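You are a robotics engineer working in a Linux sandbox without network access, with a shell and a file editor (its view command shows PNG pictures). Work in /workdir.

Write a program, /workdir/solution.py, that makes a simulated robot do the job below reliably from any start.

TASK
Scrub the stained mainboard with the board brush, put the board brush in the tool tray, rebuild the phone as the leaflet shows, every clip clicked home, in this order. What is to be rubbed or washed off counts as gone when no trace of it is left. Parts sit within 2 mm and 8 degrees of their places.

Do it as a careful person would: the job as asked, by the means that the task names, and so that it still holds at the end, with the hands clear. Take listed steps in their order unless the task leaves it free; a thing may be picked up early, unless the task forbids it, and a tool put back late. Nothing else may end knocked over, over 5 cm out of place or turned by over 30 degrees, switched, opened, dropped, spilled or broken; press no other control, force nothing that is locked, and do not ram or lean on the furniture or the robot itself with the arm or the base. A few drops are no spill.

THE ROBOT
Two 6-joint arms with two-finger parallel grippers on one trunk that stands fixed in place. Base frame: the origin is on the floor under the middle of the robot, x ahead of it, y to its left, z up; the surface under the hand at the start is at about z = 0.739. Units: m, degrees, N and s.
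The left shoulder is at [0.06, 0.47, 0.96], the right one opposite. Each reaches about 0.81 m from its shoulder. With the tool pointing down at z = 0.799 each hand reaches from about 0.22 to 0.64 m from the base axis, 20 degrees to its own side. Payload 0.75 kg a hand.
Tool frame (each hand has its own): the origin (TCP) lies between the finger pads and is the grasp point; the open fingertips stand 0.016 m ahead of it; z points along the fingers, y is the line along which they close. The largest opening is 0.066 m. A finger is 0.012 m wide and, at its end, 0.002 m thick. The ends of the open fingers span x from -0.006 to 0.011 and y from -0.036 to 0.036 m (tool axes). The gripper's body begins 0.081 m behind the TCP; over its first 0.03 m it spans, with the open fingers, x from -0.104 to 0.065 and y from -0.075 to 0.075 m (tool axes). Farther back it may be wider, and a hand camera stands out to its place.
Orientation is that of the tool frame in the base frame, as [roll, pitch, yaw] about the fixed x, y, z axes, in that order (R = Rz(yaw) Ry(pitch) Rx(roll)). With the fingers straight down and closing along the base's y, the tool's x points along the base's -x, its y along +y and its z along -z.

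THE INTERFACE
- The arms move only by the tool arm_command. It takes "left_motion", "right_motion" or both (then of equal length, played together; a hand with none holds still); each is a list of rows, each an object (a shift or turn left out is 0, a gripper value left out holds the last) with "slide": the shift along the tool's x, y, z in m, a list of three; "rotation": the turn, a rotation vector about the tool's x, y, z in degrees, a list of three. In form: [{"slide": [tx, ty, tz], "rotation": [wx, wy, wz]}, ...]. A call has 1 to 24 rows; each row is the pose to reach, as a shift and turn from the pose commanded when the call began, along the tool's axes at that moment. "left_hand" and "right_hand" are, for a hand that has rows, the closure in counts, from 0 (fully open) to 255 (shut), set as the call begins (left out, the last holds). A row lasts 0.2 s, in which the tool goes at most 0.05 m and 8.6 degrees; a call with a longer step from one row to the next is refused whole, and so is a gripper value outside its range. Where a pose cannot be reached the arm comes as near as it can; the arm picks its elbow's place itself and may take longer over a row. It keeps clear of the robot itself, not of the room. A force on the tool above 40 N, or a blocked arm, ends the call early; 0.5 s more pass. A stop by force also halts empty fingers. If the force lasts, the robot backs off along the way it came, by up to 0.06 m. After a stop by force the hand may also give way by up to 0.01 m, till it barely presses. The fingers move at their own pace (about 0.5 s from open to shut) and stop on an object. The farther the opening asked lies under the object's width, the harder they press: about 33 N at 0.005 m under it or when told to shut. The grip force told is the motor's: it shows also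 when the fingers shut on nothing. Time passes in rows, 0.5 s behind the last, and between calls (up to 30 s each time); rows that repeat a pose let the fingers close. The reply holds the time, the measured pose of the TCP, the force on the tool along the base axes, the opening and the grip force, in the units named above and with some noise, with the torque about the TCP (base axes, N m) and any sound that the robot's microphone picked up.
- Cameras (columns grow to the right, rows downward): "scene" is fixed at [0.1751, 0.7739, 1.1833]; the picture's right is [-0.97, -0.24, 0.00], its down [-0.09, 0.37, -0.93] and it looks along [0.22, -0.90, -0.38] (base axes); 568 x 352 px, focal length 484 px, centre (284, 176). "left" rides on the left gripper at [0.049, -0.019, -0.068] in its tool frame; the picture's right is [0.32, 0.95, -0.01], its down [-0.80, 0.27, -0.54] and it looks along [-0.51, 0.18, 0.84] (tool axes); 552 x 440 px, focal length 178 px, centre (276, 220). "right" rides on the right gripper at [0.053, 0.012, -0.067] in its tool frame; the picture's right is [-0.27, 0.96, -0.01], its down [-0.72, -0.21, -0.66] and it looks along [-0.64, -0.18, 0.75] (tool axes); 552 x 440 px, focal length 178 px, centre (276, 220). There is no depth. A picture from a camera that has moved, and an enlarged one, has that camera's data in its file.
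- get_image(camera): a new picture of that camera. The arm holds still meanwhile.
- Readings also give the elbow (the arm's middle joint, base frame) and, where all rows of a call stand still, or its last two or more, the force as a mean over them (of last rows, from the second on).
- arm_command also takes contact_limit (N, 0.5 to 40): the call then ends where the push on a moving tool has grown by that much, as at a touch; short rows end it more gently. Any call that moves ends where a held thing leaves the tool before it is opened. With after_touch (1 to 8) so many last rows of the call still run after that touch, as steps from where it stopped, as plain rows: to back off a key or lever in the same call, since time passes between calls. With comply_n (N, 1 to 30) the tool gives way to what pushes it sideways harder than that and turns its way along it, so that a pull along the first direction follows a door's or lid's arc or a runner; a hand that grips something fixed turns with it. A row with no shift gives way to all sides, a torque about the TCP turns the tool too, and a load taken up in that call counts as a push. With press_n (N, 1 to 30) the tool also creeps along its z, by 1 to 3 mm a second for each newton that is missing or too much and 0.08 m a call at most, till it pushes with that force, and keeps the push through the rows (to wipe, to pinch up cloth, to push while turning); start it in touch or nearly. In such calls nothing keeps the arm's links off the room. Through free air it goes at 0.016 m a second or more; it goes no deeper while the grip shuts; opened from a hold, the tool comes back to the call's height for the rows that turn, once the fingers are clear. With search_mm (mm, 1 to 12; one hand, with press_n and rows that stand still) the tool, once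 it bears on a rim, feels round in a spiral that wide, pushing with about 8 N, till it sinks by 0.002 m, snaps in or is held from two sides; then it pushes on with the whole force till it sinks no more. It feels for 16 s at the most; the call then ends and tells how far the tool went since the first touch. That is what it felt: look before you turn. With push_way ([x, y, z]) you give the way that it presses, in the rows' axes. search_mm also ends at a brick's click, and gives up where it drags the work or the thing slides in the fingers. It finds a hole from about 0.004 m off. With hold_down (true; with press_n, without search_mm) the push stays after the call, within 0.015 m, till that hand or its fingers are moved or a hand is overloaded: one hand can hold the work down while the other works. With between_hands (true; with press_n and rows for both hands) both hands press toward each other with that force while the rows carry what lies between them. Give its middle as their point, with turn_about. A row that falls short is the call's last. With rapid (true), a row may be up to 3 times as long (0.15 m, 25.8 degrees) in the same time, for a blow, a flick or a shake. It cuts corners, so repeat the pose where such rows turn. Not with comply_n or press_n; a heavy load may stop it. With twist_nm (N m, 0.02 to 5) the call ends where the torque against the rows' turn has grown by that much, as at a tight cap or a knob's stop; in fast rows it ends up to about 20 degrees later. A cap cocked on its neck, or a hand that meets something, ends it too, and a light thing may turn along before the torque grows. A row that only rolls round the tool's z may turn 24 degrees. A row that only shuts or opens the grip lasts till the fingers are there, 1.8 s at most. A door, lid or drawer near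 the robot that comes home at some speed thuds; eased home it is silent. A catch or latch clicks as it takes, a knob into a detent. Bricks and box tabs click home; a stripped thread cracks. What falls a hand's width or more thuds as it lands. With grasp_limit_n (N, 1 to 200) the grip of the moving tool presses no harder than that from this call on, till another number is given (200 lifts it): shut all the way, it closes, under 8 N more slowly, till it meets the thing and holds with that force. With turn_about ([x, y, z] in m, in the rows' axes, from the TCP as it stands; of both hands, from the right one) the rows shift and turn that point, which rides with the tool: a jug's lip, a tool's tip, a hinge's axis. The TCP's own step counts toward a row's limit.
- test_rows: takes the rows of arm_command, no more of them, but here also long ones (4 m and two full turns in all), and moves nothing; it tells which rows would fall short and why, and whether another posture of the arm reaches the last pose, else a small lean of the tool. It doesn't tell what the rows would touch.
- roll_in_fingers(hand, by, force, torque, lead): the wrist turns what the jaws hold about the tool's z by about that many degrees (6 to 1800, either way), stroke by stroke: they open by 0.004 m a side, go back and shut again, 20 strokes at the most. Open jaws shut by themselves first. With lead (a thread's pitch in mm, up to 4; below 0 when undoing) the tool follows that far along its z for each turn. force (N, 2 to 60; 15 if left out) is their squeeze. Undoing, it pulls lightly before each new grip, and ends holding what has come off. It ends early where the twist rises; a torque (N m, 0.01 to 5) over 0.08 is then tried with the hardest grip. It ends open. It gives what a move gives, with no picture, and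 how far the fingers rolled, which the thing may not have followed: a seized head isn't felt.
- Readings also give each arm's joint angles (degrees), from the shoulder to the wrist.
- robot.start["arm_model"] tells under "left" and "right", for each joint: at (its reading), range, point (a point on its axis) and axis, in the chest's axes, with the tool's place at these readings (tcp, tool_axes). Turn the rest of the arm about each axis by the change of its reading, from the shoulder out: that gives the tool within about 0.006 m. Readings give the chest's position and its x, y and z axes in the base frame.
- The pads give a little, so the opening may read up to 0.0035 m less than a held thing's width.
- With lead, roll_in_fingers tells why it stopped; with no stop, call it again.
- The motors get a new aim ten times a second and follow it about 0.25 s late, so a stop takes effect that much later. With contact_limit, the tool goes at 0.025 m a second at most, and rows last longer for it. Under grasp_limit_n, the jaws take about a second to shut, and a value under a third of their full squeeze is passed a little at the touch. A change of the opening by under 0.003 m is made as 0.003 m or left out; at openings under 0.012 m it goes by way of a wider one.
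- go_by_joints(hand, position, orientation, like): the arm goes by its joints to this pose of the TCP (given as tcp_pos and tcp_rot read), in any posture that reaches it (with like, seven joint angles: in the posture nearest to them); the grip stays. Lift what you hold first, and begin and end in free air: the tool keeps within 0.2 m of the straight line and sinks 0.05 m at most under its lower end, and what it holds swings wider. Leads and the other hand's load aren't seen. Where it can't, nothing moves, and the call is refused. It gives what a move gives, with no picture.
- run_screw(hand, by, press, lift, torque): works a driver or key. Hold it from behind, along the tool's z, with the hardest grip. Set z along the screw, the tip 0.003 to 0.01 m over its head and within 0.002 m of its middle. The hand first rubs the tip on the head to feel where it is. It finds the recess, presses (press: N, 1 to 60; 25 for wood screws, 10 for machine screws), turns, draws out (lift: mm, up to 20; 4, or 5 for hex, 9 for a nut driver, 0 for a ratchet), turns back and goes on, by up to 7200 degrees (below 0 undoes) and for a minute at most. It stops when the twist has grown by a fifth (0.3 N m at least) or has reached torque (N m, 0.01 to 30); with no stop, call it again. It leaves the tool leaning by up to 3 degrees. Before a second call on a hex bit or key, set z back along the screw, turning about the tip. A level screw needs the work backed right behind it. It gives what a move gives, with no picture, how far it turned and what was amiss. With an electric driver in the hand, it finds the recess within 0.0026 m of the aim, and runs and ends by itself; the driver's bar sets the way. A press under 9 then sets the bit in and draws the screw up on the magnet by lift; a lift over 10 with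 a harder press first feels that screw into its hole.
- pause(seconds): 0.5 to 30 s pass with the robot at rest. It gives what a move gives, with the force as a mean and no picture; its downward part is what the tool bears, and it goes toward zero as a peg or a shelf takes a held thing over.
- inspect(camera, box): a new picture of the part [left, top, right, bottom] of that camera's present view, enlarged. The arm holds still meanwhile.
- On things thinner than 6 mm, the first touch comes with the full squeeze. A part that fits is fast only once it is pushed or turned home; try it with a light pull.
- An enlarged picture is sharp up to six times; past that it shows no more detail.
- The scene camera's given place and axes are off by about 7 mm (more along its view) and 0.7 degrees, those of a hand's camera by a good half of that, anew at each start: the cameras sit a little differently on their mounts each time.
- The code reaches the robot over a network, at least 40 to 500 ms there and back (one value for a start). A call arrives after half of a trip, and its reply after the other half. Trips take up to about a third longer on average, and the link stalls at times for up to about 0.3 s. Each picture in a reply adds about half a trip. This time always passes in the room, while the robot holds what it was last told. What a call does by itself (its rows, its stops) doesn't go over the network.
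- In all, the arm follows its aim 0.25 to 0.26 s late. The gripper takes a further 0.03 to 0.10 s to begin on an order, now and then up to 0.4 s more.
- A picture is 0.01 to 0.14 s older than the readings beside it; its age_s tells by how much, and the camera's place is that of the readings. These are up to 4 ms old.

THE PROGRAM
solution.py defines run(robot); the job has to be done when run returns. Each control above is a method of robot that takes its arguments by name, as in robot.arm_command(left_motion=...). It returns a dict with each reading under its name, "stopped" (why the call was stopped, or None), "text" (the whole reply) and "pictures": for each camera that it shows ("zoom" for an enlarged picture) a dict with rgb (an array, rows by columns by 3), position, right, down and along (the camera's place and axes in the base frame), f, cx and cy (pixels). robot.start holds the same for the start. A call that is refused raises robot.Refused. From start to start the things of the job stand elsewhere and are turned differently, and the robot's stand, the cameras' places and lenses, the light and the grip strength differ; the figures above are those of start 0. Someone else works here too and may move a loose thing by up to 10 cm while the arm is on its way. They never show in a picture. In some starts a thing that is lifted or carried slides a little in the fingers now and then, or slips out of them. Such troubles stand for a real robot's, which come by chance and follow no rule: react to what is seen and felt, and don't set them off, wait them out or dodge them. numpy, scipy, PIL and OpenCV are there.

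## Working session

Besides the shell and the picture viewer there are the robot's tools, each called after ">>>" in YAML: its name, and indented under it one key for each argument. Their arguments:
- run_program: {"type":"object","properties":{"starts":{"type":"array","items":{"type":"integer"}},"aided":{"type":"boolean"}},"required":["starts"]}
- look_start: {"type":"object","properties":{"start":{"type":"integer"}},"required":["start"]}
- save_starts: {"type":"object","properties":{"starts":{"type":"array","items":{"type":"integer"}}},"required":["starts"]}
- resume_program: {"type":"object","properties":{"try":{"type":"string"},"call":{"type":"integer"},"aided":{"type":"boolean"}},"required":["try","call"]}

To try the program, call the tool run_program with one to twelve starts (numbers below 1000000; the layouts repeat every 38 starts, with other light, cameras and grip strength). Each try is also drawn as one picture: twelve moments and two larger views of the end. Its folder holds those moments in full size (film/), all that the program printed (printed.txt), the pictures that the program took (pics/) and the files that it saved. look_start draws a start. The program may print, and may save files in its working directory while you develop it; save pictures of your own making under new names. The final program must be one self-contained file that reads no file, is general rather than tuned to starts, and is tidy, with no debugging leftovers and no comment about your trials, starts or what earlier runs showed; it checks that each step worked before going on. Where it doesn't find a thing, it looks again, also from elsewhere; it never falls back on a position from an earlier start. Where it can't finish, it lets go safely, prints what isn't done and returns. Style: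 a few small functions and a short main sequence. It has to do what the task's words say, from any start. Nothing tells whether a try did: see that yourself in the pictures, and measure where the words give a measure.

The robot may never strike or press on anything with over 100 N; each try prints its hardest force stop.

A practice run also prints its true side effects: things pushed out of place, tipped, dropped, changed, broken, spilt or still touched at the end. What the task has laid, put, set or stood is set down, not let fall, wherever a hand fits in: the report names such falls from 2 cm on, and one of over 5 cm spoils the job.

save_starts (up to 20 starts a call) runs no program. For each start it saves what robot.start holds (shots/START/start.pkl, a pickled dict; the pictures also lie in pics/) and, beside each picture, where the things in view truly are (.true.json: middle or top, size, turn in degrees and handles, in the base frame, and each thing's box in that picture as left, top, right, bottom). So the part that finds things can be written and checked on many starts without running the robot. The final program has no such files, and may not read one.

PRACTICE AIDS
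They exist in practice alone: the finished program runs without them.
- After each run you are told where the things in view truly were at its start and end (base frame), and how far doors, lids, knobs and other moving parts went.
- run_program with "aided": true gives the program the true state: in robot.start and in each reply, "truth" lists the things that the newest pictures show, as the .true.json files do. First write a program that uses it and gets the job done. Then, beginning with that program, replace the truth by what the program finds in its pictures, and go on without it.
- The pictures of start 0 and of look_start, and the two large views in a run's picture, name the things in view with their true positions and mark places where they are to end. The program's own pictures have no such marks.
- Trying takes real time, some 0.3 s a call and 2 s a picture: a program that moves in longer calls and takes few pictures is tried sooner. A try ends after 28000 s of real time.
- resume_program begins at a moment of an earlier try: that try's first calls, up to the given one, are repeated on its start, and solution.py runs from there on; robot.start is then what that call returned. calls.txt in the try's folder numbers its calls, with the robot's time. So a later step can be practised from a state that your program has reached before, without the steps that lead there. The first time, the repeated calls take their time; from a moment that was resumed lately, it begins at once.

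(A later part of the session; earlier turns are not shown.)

```bash
cd /workdir && cat src/f_plan.py src/g_hand.py
```

```text
# ---------------------------------------------------------------- planning

CARRY = 46      # how high over the table the fingertips travel
BODY = np.c_[polygon(65, 25, 0, 50, -104, 25, -104, -25, 0, -50, 65, -25), np.full(6, -81)]    # the gripper's corners
CAMERA = np.array([51, 0, -68])
HOUSING = CAMERA + np.c_[box(29, 60), np.full(4, 7)]
SHANKS = np.concatenate([Fingers(20).blades(length) for length in (25, 50)])[:, [4, 7]].reshape(-1, 3)


def hand_angles(T):
    """The yaw, the lean and the bank of a tool pose."""
    return heading(T[:, 1]) - 90, heading(-T[2, [2, 0]]), np.degrees(np.arcsin(T[2, 1]))


def spread(poses, points):
    """The points at each of many poses."""
    return points @ np.swapaxes(poses[..., :3, :3], -1, -2) + poses[..., None, :3, 3]


def off_trunk(T):
    """How far the gripper's body stays from the robot's own at these tool poses."""
    return (spread(T, BODY) @ [1, 0, 0.3]).min(-1) - 434


def strain(arm, T):
    """How awkward tool poses are for an arm; infinite where it cannot take them."""
    q = inverse(arm.side, T) - arm.offsets(np.array([0, 62, 45, 0, 45, 0]))
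    _, lift, elbow, twist, bend, roll = np.moveaxis(abs(q), -1, 0)
    lean = np.degrees(np.arccos(np.clip(-T[..., 2, 2], -1, 1)))
    terms = [lean / 40, (55 - elbow) / 15, (lift - 64) / 4, twist / 70, (28 - bend) / 15, roll / 300, 1 - off_trunk(T) / 35]
    possible = np.all([lift < 70, elbow > 20, twist < 100, bend > 15, bend < 118, roll < 160, lean < 62, terms[-1] < 1], 0)
    return np.where(possible, np.square(np.maximum(terms, 0)).sum(0), np.inf)


def effort(bench, T):
    """The strain of tool poses for each arm; infinite too where the hand would meet the jig or the trays."""
    cost = np.array([strain(arm, T) for arm in bench.arms])
    some = np.isfinite(cost).any(0)
    x, y, z = np.moveaxis(spread(inv(bench.phone.pose) @ T[some], np.r_[BODY, HOUSING, SHANKS]), -1, 0)
    blocked = ((abs(x) < 99.5) & (abs(y) < 57.5) & (z < 7)).any(1) | (z[:, :len(BODY)] < 16 - JIG).any(1)
    cost[:, some] += np.where(blocked, np.inf, 0)
    return cost


def aloft(arm, T, height=CARRY):
    """The pose, raised till the fingertips are this high, and clear of what lies beyond the trays."""
    _, y, z = apply(T, TIP) - [0, arm.work_y, arm.belief.table]
    return raised(T, max(z, height, CARRY + np.clip(y - 370, 0, 35)) - z)


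def in_reach(arm, T, elbow=45):
    """The pose, shifted as far as it takes to keep the hand over the bench, and the elbow bent and off the wall."""
    T = pose([max(0, 25 - off_trunk(T)), max(0, arm.work_y - 420 - T[1, 3]), 0]) @ T
    inward = pose(-2 * unit((T[:3, 3] - SHOULDER[arm.side]) * [T[0, 3] > 330, 1, 0]))
    while arm.joints_for(T)[2] < elbow:
        T = inward @ T
    while arm.joints_for(T)[1] < -15:
        T = pose(5 * X) @ T
    return T


def route(arm, A, B):
    """Tool poses from A to B along which the wrist stays within its limits and a held thing stays level."""
    (yaw_a, *tilts_a), (yaw_b, *tilts_b) = hand_angles(A), hand_angles(B)
    q_a, q_b = arm.joints_for(A), arm.joints_for(B)
    turn = wrap(yaw_b - yaw_a)
    for turn in (turn, turn - np.copysign(360, turn)):
        a, b = np.r_[apply(A, TIP), yaw_a, tilts_a], np.r_[apply(B, TIP), yaw_a + turn, tilts_b]
        stops = np.linspace(a, b, int(max(norm((b - a)[:3]) / 29, norm((b - a)[3:]) / 6.3)) + 2)
        path = [in_reach(arm, hand_pose(s[:3], *s[3:]), min(40, q_a[2], q_b[2])) for s in stops[1:-1]] + [B]
        q = np.array([q_a] + [arm.joints_for(T) for T in path])
        if abs(np.diff(q, axis=0)).max() < 45 and abs(q[1:, [3, 5]]).max() < 172 and q[:, 4].max() < 124:
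            return path
    return None


def pinch(lean, depth):
    """The tool pose with the blades centred on the origin and their lowest corner so far under it."""
    T = hand_pose(0 * Z, 0, lean)
    T = raised(T, -depth - lowest(T))
    blade = apply(T, np.r_[BLADE_END[1:3], BLADE_END[1:3] + 30 * BLADE_TAPER[1:3]])
    corner = blade[:2, 2].argmin()
    sides = [np.interp(0, blade[i, 2] + [0, 1e-3, 2e-3], blade[i, 0]) for i in ([corner, 0, 2], [corner, 1, 3])]
    return pose(-np.mean(sides) * X) @ T


def on_posts(item, table):
    return tilt(item.pose) < 10 and item.pose[2, 3] - table > (POST + TRAY) / 2 and not item.on_jig


def ground(item, table):
    """The height of what is under the fingers beside an item."""
    return (item.pose[2, 3] if tilt(item.pose) < 1.5 else item.foot) - (POST - TRAY) * on_posts(item, table)


def lies_true(item):
    """Whether an item is so large and flat that its tilt can be trusted, and the hand has to follow it."""
    return isinstance(item, Part) and not item.small


def grasps(bench, item):
    """All ways to pinch an item where it lies: tool poses, widths, and what speaks against each, anywhere and here."""
    options, floor, raised_up = [], ground(item, bench.belief.table), on_posts(item, bench.belief.table)
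    for grip in item.grips[:2 if item.roll else None]:
        centre, closing = apply(item.pose, [grip.x, grip.y, item.waist]), (item.pose @ spin(grip.yaw * Z))[:3, 1]
        slope = closing[2] * (lies_true(item) and abs(closing[2]) < 0.55)
        slope, centre = slope + np.radians(grip.bank), centre - np.radians(abs(grip.bank)) * grip.width / 2 * Z
        jaws = pose(centre, (heading(closing) - 90) * Z) @ spin(np.degrees(np.arcsin(slope)) * X)
        fingers = Fingers(grip.width + 6).outline()[::7]
        at_corners = raised_up and item.fold == 24 and abs(wrap(heading(closing) - bench.post_yaw, 90)) > 14
        bottom = item.foot + 0.2 if at_corners else floor + abs(slope) * grip.width / 2 + 0.75 * item.chunky
        for lean in range(-40, 51, 5):
            T = pinch(lean, min(item.depth, grip.depth, centre[2] - bottom))
            for flip, shift in product((0, 180), (0,) if item.thin else (0, -3.5, 3.5)):
                G = jaws @ spin(flip * Z) @ pose(shift * X) @ T
                on_item = inv(item.pose) @ G
                crowded = 1e3 * (grip.against >= 3) if raised_up or grip.bank else 25 * item.clutter(apply(on_item, fingers))
                missed = sum(np.exp(-(norm(as_vector(inv(on_item) @ M)[3:]) / 25) ** 2) for M in item.misses)
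                edge_on = item.thin * (max(0, 28 - abs(apply(on_item, CAMERA)[2])) / 6) ** 2
                options.append((G, grip.width, grip.against + abs(shift) / 4,
                                15 * closing[2] ** 2 + crowded + 2 * missed + edge_on + 3 * at_corners))
    starts, widths, against, here = (np.array(column) for column in zip(*options))
    over = hindrance(bench.phone, starts, widths)
    starts[:, 2, 3] += np.minimum(over, item.shape.face / 3) * (len(item.misses) % 2 == 0)
    return starts, widths, against, here + over ** 2 + 2 * intrusion(bench.phone, starts, widths) ** 2


def intrusion(phone, T, widths):
    """How deep fingers that are open round things of these widths would be in the jig at the tool poses T."""
    blades = np.array([np.vstack(Fingers(width + 7).blades(9) + Fingers(width + 7).blades(20)) for width in widths])
    x, y, z = np.moveaxis(spread(inv(phone.pose) @ T, blades), -1, 0)
    return np.min([98 - abs(x), 56 - abs(y), -1 - z], 0).max(-1).clip(0)


def hindrance(phone, T, widths):
    """How far fingers round things of these widths have to stay over the tool poses T, to clear what is in the phone."""
    tips = spread(inv(phone.pose) @ T, np.array([np.concatenate(Fingers(width + 3).blades(4)) for width in widths]))
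    near, over = (abs(tips[..., :2]) < [80, 40]).all(-1).any(-1), np.zeros(T.shape[:-2])
    over[near] = np.maximum(0, -phone.shape.clearance(tips[near], 2.5))
    return over


def easiest(bench, cost, starts, ends, widths):
    """Of the ways to carry, indexed by arm, end and grasp, the cheapest that a wrist can follow."""
    for a, end, g in zip(*np.unravel_index(np.argsort(cost, None)[:150], cost.shape)):
        arm = bench.arms[a]
        if np.isfinite(cost[a, end, g]) and route(arm, aloft(arm, starts[g]), aloft(arm, ends[end, g])):
            return Carry(arm, starts[g], widths[g], ends[end, g], end, cost[a, end, g])
    return Carry(None, None, 0, None, 0, np.inf)


Carry = namedtuple("Carry", "arm start width end goal cost")


def plan_carry(bench, item, goals, stops=()):
    """The first leg of the easiest way to one of the goals, if need be by way of stops on the table."""
    starts, widths, against, here = grasps(bench, item)
    ends = np.array([*goals, *stops])[:, None] @ inv(item.pose if lies_true(item) else level(item.pose)) @ starts
    cost, is_stop = effort(bench, ends), np.arange(len(ends)) >= len(goals)
    flat_view = np.maximum(0, 38 - ends[~is_stop][..., 2, :3] @ (CAMERA - TIP)) * isinstance(item, Part)
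    cost[:, ~is_stop] += ((hindrance(bench.phone, ends[~is_stop], widths) / 3) ** 2 + (flat_view / 5) ** 2
                          + np.where(against < SKEW, 0, np.inf))
    rest = np.array([4 * (tilt(goal) > 3) for goal in goals] + [np.inf] * len(stops), float)
    for _ in range(2):
        onward = (cost + rest[:, None]).min(1, keepdims=True) + against
        rest[is_stop] = 1.5 + 1.5 * item.thin + 2 * item.stops_made + (cost + onward).min((0, 2))[is_stop]
    rest += norm(ends[:, 0, :3, 1] - starts[0, :3, 1], axis=1) * item.shape.radius / 150
    return easiest(bench, (effort(bench, starts) + against + here)[:, None] + cost + rest[:, None], starts, ends, widths)


def plan_turn(bench, item, stops):
    """The carry to one of the stops that turns an item farthest toward upright."""
    starts, widths, against, here = grasps(bench, item)
    options = [(stop[:3, 3] + height * Z, heading(stop[:3, 3] - shoulder), lean) for stop in stops[::len(stops) // 6 + 1]
               for shoulder in SHOULDER.values() for lean in range(-45, 61, 5) for height in (8, 14, 20)]
    ends = np.array([hand_pose(*option) for option in options])
    up = unit(item.pose[:3, 2] @ starts[:, :3, :3] * [1, 0, 1])
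    askew = np.degrees(np.arccos(np.clip(ends[:, 2, :3] @ up.T, -1, 1)))
    release = effort(bench, ends) + [(tip[2] - bench.belief.table) / 15 for tip, _, _ in options]
    cost = (effort(bench, starts) + against + here)[:, None] + release[..., None] + askew / 12 + 5 * (askew > 91)
    return easiest(bench, cost, starts, np.broadcast_to(ends[:, None], (*askew.shape, 4, 4)), widths)


def plan_leg(bench, item, goals):
    """The next carry on an item's way to one of the goals, and whether it is the last."""
    if tilt(item.pose) > (12 if item.shape.radius < SHORT else 50):
        return plan_turn(bench, item, bench.stops(item)), False
    if tilt(item.pose) > 12:
        return plan_carry(bench, item, bench.stops(item)), False
    carry = plan_carry(bench, item, goals)
    if carry.cost > 3 + 2 * item.stops_made:
        carry = plan_carry(bench, item, goals, bench.stops(item))
    item.stops_made += carry.arm is None or carry.goal >= len(goals)
    return carry, carry.goal < len(goals)


def plan_touch(bench, part):
    """The arm, the tool pose and the opening that best bring a corner of each fingertip onto a part in the phone."""
    T = bench.phone.pose @ part.nearest_seat(inv(bench.phone.pose) @ part.pose)
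    point = np.r_[apply(part.pose, part.button)[:2], apply(T, part.button)[2]]
    yaws, leans = np.transpose(list(product(range(0, 360, 15), (-20, -12, 12, 16, 20, 25, 30, 35, 40, 45, 50))))
    poses = np.array([hand_pose(point, heading(part.pose[:, 0]) + yaw, lean) @ pose([-TIP_WIDTH / 2 * np.sign(lean), 0, 0.2])
                      for yaw, lean in zip(yaws, leans)])
    openings = [(part.span / (abs(spin(yaw * Z)[:2, 1]) + 1e-6)).min() for yaw in yaws]
    room = np.array([bench.phone.shape.clearance(apply(inv(bench.phone.pose) @ G, Fingers(opening).outline()[::3]), 1.5)
                     for G, opening in zip(poses, openings)])
    twisting = np.ptp(part.span) * ((yaws % 90 > 0) + abs(np.sin(np.radians(2 * yaws))) * openings / 20)
    cost = (effort(bench, poses) + 3 * np.minimum(room - 0.3, 0) ** 2 + twisting
            + [np.minimum(strain(arm, raised(poses, -30)), 20) + 0.5 * (arm is not bench.arm) for arm in bench.arms])
    if not np.isfinite(cost.min()):
        raise Trouble(f"no fingertip gets to the {part.name}")
    a, k = np.unravel_index(cost.argmin(), cost.shape)
    return bench.arms[a], poses[k], openings[k]


# ---------------------------------------------------------------- handling

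JIG_PLAY = [.5, .5, 0, 0, 0, .4]    # how far a touch may shift and turn the frame in the jig


def travel(arm, T, **options):
    """Bring the tool to a pose over the things on the table."""
    start, end = aloft(arm, arm.tool), aloft(arm, T)
    path = route(arm, start, end)
    if path:
        arm.go(start, *path, pace=16 if arm.load else 30, **options)
    elif arm.load:
        raise Trouble(f"the wrist cannot turn the {arm.load.name} that far")
    else:
        arm.go(in_reach(arm, aloft(arm, start, 130)))
        arm.swing(in_reach(arm, aloft(arm, end, 130)))
        arm.go(end, **options)
    if T[2, 3] < end[2, 3] - 1:
        arm.go(T, pace=10)


def overlook(arm, point, distance, turn=0, least_lean=0):
    """A tool pose that points at the point from this high over it, leaning as little as the arm's reach allows."""
    yaw = heading(point - SHOULDER[arm.side])
    options = np.array([hand_pose(point, yaw, lean) @ spin(turn * Z) @ pose([-8, 0, -distance / np.cos(np.radians(lean))])
                        for lean in range(least_lean, 55, 5)])
    return in_reach(arm, options[np.argmin(strain(arm, options) + np.arange(len(options)) / 4)], 30)


def viewpoint(arm, T, point, side):
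    """A tool pose turned like T, from which the camera sees the point past the fingers, so many degrees to one side."""
    ray = T[:3, :3] @ np.tan(np.radians([-12, side, 45]))
    for _ in range(3):
        T = aloft(arm, T)
        way = point - (T @ arm.mount)[:3, 3]
        T = pose(way - ray * way[2] / ray[2]) @ T
    return in_reach(arm, T, 30)


def look(arm, thing, **options):
    arm.snap(thing.middle, 2 * thing.shape.radius + 16 + 2 * options.get("within", 0))
    return arm.see(thing, **options)


def follow(arm, thing):
    """Look at a thing again, trusting this view most for where it lies across."""
    arm.belief.loosen(thing.slot, [.5, .5, .1 if thing.landmark else .2, 0, 0, .2])
    if not look(arm, thing, least=0.25):
        raise Trouble(f"the {thing.name} is not where it was")


def examine(arm, thing, T, hiding=(), spare=0):
    """Measure where a thing is from two places, with the hand turned as in T. So many of the views may fail.

    A load is kept on the robot's side of the thing, where the table is within reach.
    """
    for side, within in zip(np.copysign([32, 12], T[0, 1]) if arm.load else (-20, 20), (12, 5)):
        travel(arm, viewpoint(arm, T, apply(T, TIP), side), opening=None if arm.load else 66)
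        if thing.shape.radius > 60:
            arm.snap(apply(T, TIP), 100)
        if not thing.landmark:
            arm.belief.loosen(thing.slot, [.4, .4, .4, .05, .05, .1])
        spare -= not look(arm, thing, within=within, hiding=hiding)
        if spare < 0:
            raise Trouble(f"the {thing.name} is not where it was")


def tied(T, thing):
    """A function that gives the pose T, shifted and turned about the vertical as the thing has been since."""
    then = thing.pose
    return lambda: pose(thing.pose[:3, 3], heading((thing.pose @ inv(then))[:, 0]) * Z) @ pose(-then[:3, 3]) @ T


def alight(arm, T, allowed):
    """Set the fingertips down lightly from just over the pose T, and again if they land more than so many mm off."""
    aim = raised(T, 5)
    for slack in (0, 0.1, 0.2, 0.4, 0.7, np.inf):
        arm.steer(aim, fingertips(arm.opening, 0), 0.6, 1, 15)
        arm.rise(apply(T, TIP)[2] - arm.tip[2] - 0.5, pace=3)
        miss = (arm.tip - apply(T, TIP)) * [1, 1, 0]
        if norm(miss) < allowed + slack:
            break
        aim = pose(-0.5 * miss.clip(-2, 2)) @ aim
        arm.rise(5)
    arm.push(2.5, raised(arm.tool, min(0, apply(T, TIP)[2] + 1.5 - arm.tip[2])))


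def feel_ground(arm, item):
    """Set the open fingers down on either side of an item, and so learn how high it lies."""
    floor = ground(item, arm.belief.table)
    arm.rise(floor + 0.5 - arm.lowest, pace=4)
    arm.push(5, arm.tool)
    DEBUG.say("FEEL", item.name, "%.2f" % (arm.lowest - floor), "lean %.0f" % hand_angles(arm.tool)[1], arm.side, arm.force)
    if (-1.2 if item.on_jig else -3) < arm.lowest - floor < 3:
        arm.belief.feel(item, arm.lowest - floor)
    arm.push(0.5, arm.tool)


def feel_middle(arm, part, T):
    """Touch the middle of a broad part with the hand turned as in T, and so learn how high it lies."""
    button = apply(part.pose, part.button)
    T = pose(button - apply(T, TIP)) @ T
    higher = touch(arm, raised(T, button[2] - lowest(T)), 20)
    DEBUG.say("FEEL", part.name, "%.2f" % higher, "lean %.0f" % hand_angles(arm.tool)[1], arm.side, arm.force)
    arm.belief.feel(part, higher)
    arm.rise(12, pace=5)


def reach_round(item, carry, phone):
    """Bring the open fingers round an item. Gives the pose in the tool's axes that it will have once they shut."""
    arm, table, pads = carry.arm, carry.arm.belief.table, fingertips(carry.width)
    raised_up, is_part = on_posts(item, table), isinstance(item, Part)
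    in_phone = item.on_jig and item.foot > table + JIG + 1.5
    landmark = phone if in_phone and item.chunky else item      # single views mistake the frame's ribs for such a part
    grasp, place, item.laid = tied(carry.start, landmark), tied(item.pose, landmark), False
    item.misses.append(inv(item.pose) @ grasp())
    examine(arm, landmark, grasp())
    flat = abs(wrap(tilt(item.pose), 180)) < max(3, 150 / max(15, item.shape.radius))
    if raised_up and is_part and item.broad:
        feel_middle(arm, item, grasp())
    opening = carry.width + 8 + 5 * raised_up - 3 * in_phone
    above = 3 + apply(item.pose, item.shape.hull)[:, 2].max() - lowest(grasp(), opening * flat)
    travel(arm, raised(grasp(), above + 2), opening=opening)
    follow(arm, landmark)
    arm.steer(raised(grasp(), above), pads, 1, 2, 15, turn=0.6 if item.thin else 2.5)
    if norm(arm.tip - apply(raised(grasp(), above), TIP)) > 3.5:
        raise Trouble(f"the fingers do not get over the {item.name}")
    item.loose = True
    if is_part and flat and (item.thin or not in_phone) and not (raised_up and item.shape.radius > 40):
        feel_ground(arm, item)
    goal = lowest(grasp(), opening)
    if item.thin and not flat:
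        arm.rise(goal - 1.5 - arm.lowest, pace=3)
    elif goal > ground(item, table) + 0.6 or abs(arm.lowest - goal) > 1.5:
        arm.rise(goal - arm.lowest, pace=4)
        follow(arm, landmark)
        upright = 0.7 if goal < item.foot - 1 else 0.4 - 0.18 * item.thin + item.roughness[2]
        arm.steer(grasp(), pads * [0.3, 0.5, 1], 0.7 if item.small else 1.3, upright, 20)
        if norm(arm.tip - apply(grasp(), TIP)) > (2.5 if raised_up else 5):
            raise Trouble(f"the fingers do not get round the {item.name}")
    else:
        follow(arm, landmark)
        if item.small and norm((arm.tip - apply(grasp(), TIP))[:2]) > 0.8:
            arm.rise(5)
            alight(arm, grasp(), 0.7)
        elif item.thin and abs(arm.tool[2, 1] - grasp()[2, 1]) * carry.width > 0.15:
            arm.steer(raised(grasp(), 1.2), fingertips(13 * carry.width, 0), 2, 0.8, 12)
            feel_ground(arm, item)
    if landmark is phone:
        item.pose = place()
    DEBUG.say("before", as_vector(inv(grasp()) @ arm.tool), "low %.2f" % (arm.lowest - item.foot), arm.force)
    return nudge(as_vector(inv(arm.tool) @ grasp()) * [1, 0, 1, 0, 1, 0]) @ inv(grasp()) @ item.pose


def pick(item, carry, phone):
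    """Pinch an item as planned, and lift it. Tells whether the fingers have it squarely."""
    arm, held = carry.arm, reach_round(item, carry, phone)
    height = arm.tip[2]
    arm.grip(0, 6, force=3 * (arm.lowest < ground(item, arm.belief.table) + 0.5), grasp_limit_n=15)
    DEBUG.say("SHUT %s %.1f of %.1f" % (item.name, arm.opening, carry.width))
    squarely = abs(arm.opening + 0.7 - carry.width) < (1.5 if item.small or item.on_jig else 3.5)
    on_table = item.foot < arm.belief.table + POST - 4
    if not (0.5 * min(carry.width, 12) < arm.opening < carry.width + 2.5 and (squarely or on_table)):
        raise Trouble(f"the fingers missed the {item.name}")
    arm.belief.put(item, held, item.roughness + [.5, .5, .2, 1, 1, 1.5], arm)
    arm.load, item.last_view = item, None
    look(arm, item)
    arm.rise(20)
    DEBUG.say("rose %.1f" % (arm.tip[2] - height))
    if arm.tip[2] < height + 14.5:
        arm.rise(height - arm.tip[2], pace=4)
        let_go(arm, item.place, np.full(6, 3))
        raise Trouble(f"the {item.name} does not come away freely")
    item.misses, item.sightings, item.traces = [], [], []
    return squarely


def unmoved(item, view, T):
    """Whether the edges about a small item in the fingers look as they did in the last view of it."""
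    before, item.last_view = item.last_view, view
    if before is None or not item.small:
        return False
    before.screens = view.screens
    then, now = (Edges(each, item.shape.edges(inv(T)[:3, 3]), T, 1.5, 0.12).score.ravel() for each in (before, view))
    return len(then) == len(now) > 0 and np.corrcoef(then, now)[0, 1] > 0.3


def check_load(arm):
    """Measure how the load sits in the fingers, where it may have slid."""
    item, before = arm.load, arm.load.pose
    slide = adjoint(inv(item.pose) @ pose(TIP - 2 * Z)) * [3, 0.5, 3, 3, 12, 3]
    arm.snap(item.middle, 2 * item.shape.radius + 22)
    (T, _, S), view = arm.belief.expect(arm, item), arm.sight()[0]
    still = fit(view, item.shape, T, S + 0.04 ** 2 * slide @ slide.T)[0]
    slid = max(fit(view, item.shape, T, S + slide @ slide.T, hint)[0] for hint in arm.hints(item, 9))
    farther = (0.2, 1) if unmoved(item, view, T) else (1,)
    DEBUG.say("  load %.2f %.2f" % (still, slid))
    for share in farther if slid > max(0.4, still + 0.15) else (0.04, 0.2, 1):
        arm.belief.loosen(item.slot, share * slide)
        if arm.see(item, 0.18, within=9 * (share == 1)):
            break
    else:
        raise Trouble(f"the {item.name} is not to be seen in the fingers")
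    if tilt(inv(before) @ item.pose) > 22:
        raise Trouble(f"the {item.name} has swung round in the fingers")


def let_go(arm, T, doubt):
    """Open the fingers a little, expect their load at T, and draw them away: sideways first, if one is under it."""
    item, arm.load = arm.load, None
    arm.belief.put(item, T, doubt)
    arm.grip(arm.opening + 4.5 + 5 * item.roughness[1])
    if abs(hand_angles(arm.tool)[2]) > 30:
        arm.go(pose(-25 * unit(arm.tool[:3, 2] * [1, 1, 0]) + 3 * Z) @ arm.tool, pace=4)
    arm.rise(15)


def set_down(arm, T, floor):
    """Bring the load to the tool pose T, or as near as keeps it and the fingers just off the floor, and let it go."""
    item = arm.load
    bottom = apply(T, np.vstack([apply(item.pose, item.shape.hull), *Fingers(arm.opening).blades(0)]))[:, 2].min()
    T = raised(T, max(0, floor + 0.5 - bottom))
    travel(arm, raised(T, 8))
    arm.steer(raised(T, 6), [TIP], 3, 2, 5)
    arm.rise(apply(T, TIP)[2] - arm.tip[2], pace=3)
    let_go(arm, raised(item.place, floor - item.foot), [2, 2, 1, 3, 3, 3])


def rub(arm, spot, width=25):
    """Stroke the held brush to and fro along the x of the pose spot, working across this width."""
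    held = inv(arm.load.pose @ BRISTLES[arm.load.roll])
    T = spot @ pose(-width / 2 * Y) @ held
    travel(arm, raised(T, 10), opening=0, grasp_limit_n=200)
    arm.steer(raised(T, 6), [TIP], 1.5, 2, 6)
    arm.rise(-9, pace=3)
    arm.push(3, arm.tool)
    spot = raised(spot, arm.tip[2] - apply(T, TIP)[2])
    floor = arm.tip[2] - 3
    strokes = [spot @ pose([13 * (-1) ** k, y, 0]) @ held
               for k, y in enumerate(np.arange(-width / 2 - 2, width / 2 + 4, 0.5).clip(-width / 2, width / 2 + 1))]
    for k in range(0, len(strokes), 7):
        arm.go(*strokes[k:k + 7], pace=7, force=3)
        DEBUG.say("  rub", apply(inv(spot) @ arm.load.place, BRISTLES[arm.load.roll][:3, 3]), arm.force, arm.opening)
        if arm.tip[2] < floor or arm.opening < 3.5:
            raise Trouble(f"the {arm.load.name} gives way in the fingers")
    arm.rise(12, pace=4)
    check_load(arm)


def lay_in(arm, phone, seat):
    """Hold the load just over its seat in the phone and let it go."""
    part, corners = arm.load, arm.load.shape.corners()
    gap, play = 1.5, 0.7 if part.thin and part.clip else 0.5

    def over(gap):
        T = seat @ inv(part.pose)
        points = np.vstack([apply(T, Fingers(arm.opening + wider).outline()) for wider in (0, 2.5, 4.5)]
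                           + [apply(seat, part.shape.hull)])
        return phone.pose @ raised(T, gap + max(1.8, -phone.shape.clearance(points, 1)))

    def check():
        arm.snap((phone.pose @ seat)[:3, 3], 120)
        check_load(arm)
        arm.belief.loosen(phone.slot, [.2, .2, 0, 0, 0, .15])
        arm.see(phone, hiding=[part])
        if tilt(inv(arm.tool) @ over(gap)) > 5 and np.isinf(strain(arm, over(gap))):
            raise Trouble(f"the {part.name} has swung round in the fingers")

    arm.belief.loosen(phone.slot, JIG_PLAY)
    examine(arm, phone, over(20), [part], spare=1)
    part.laid = True
    travel(arm, over(6))
    check()
    for _ in range(3):
        if not arm.steer(over(gap), apply(part.pose, corners), 0.6 * play, 0.9, 25):
            gap += 0.6
        check()
        DEBUG.say("hover", as_vector(inv(phone.pose @ seat) @ part.place), arm.force)
        if abs(apply(part.place, corners) - apply(phone.pose @ seat, corners))[:, :2].max() < play:
            break
    let_go(arm, phone.pose @ raised(seat, 1.4), [.7, .7, 1.5, 3, 3, 2])


def misfit(arm, phone, part):
    """Look at a part in the phone from three sides. Gives the motion from its seat to where it lies, if it is seen."""
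    shape, seat, sights = part.shape, part.nearest_seat(inv(phone.pose) @ part.pose), []
    arm.belief.loosen(phone.slot, JIG_PLAY)
    for turn in np.array([100, 0, -100]) * np.copysign(1, arm.q[5] * MIRROR[arm.side][5]):
        T = overlook(arm, part.middle, 30 + shape.radius / 2, turn)
        travel(arm, viewpoint(arm, T, part.middle, 20), opening=66)
        arm.snap(part.middle, 2 * shape.radius + 24)
        seen = look(arm, phone, within=4, hiding=[part])
        sights.append((arm.sight()[0], inv(phone.seen) if seen else inv(phone.pose) @ arm.eye))
    view, eye = sights[0]
    survey = Survey.near(view, inv(eye) @ raised(seat, shape.face + 1), shape, 5)
    starts = seat, inv(phone.pose) @ part.pose, eye @ survey.find(shape, range(-24, 25, 3))[0][1]
    doubt = 1.2, 1.2, .6, 40 / shape.radius, 40 / shape.radius, 3
    quality, T = max((triangulate(shape, sights, start, 0.5, doubt) for start in starts), key=first)
    DEBUG.misfit(arm, part, seat, sights, quality, T, off_colour(shape, sights, T))
    if quality < (0.33 if shape.radius < SHORT else 0.48):
        return None
    arm.belief.put(part, phone.pose @ T, np.ones(6))
    return as_vector(inv(seat) @ T) * [1, 1, 1, 1, 1, part.fold < 24]


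def touch(arm, T, opening):
    """Bear down lightly with the fingertips at the pose T. Gives how far over it they come to rest."""
    arm.grip(opening, 8)
    travel(arm, raised(T, 6))
    alight(arm, T, 1 + opening / 35)
    return arm.lowest - lowest(T)


def press(arm, limit):
    """Bear down harder and harder, up to a force or a step past a click, or till the fingertips slide off."""
    T, clicks, out = arm.tool, arm.clicks, []
    for force in range(7, limit + 10, 5):
        clicked = arm.clicks > clicks
        arm.push(force, T)
        out.append("%d:%.1f/%d%s" % (force, (arm.tip - apply(T, TIP))[2], arm.force[2], "C" * (arm.clicks - clicks)))
        if clicked or arm.force[2] > limit or norm(arm.tip - apply(T, TIP)) > 3.5:
            break
    DEBUG.say("press", np.round(hand_angles(T)), (arm.tip - apply(T, TIP)) @ spin(hand_angles(T)[0] * Z)[:3, :3], *out)
    arm.push(0, T)
```

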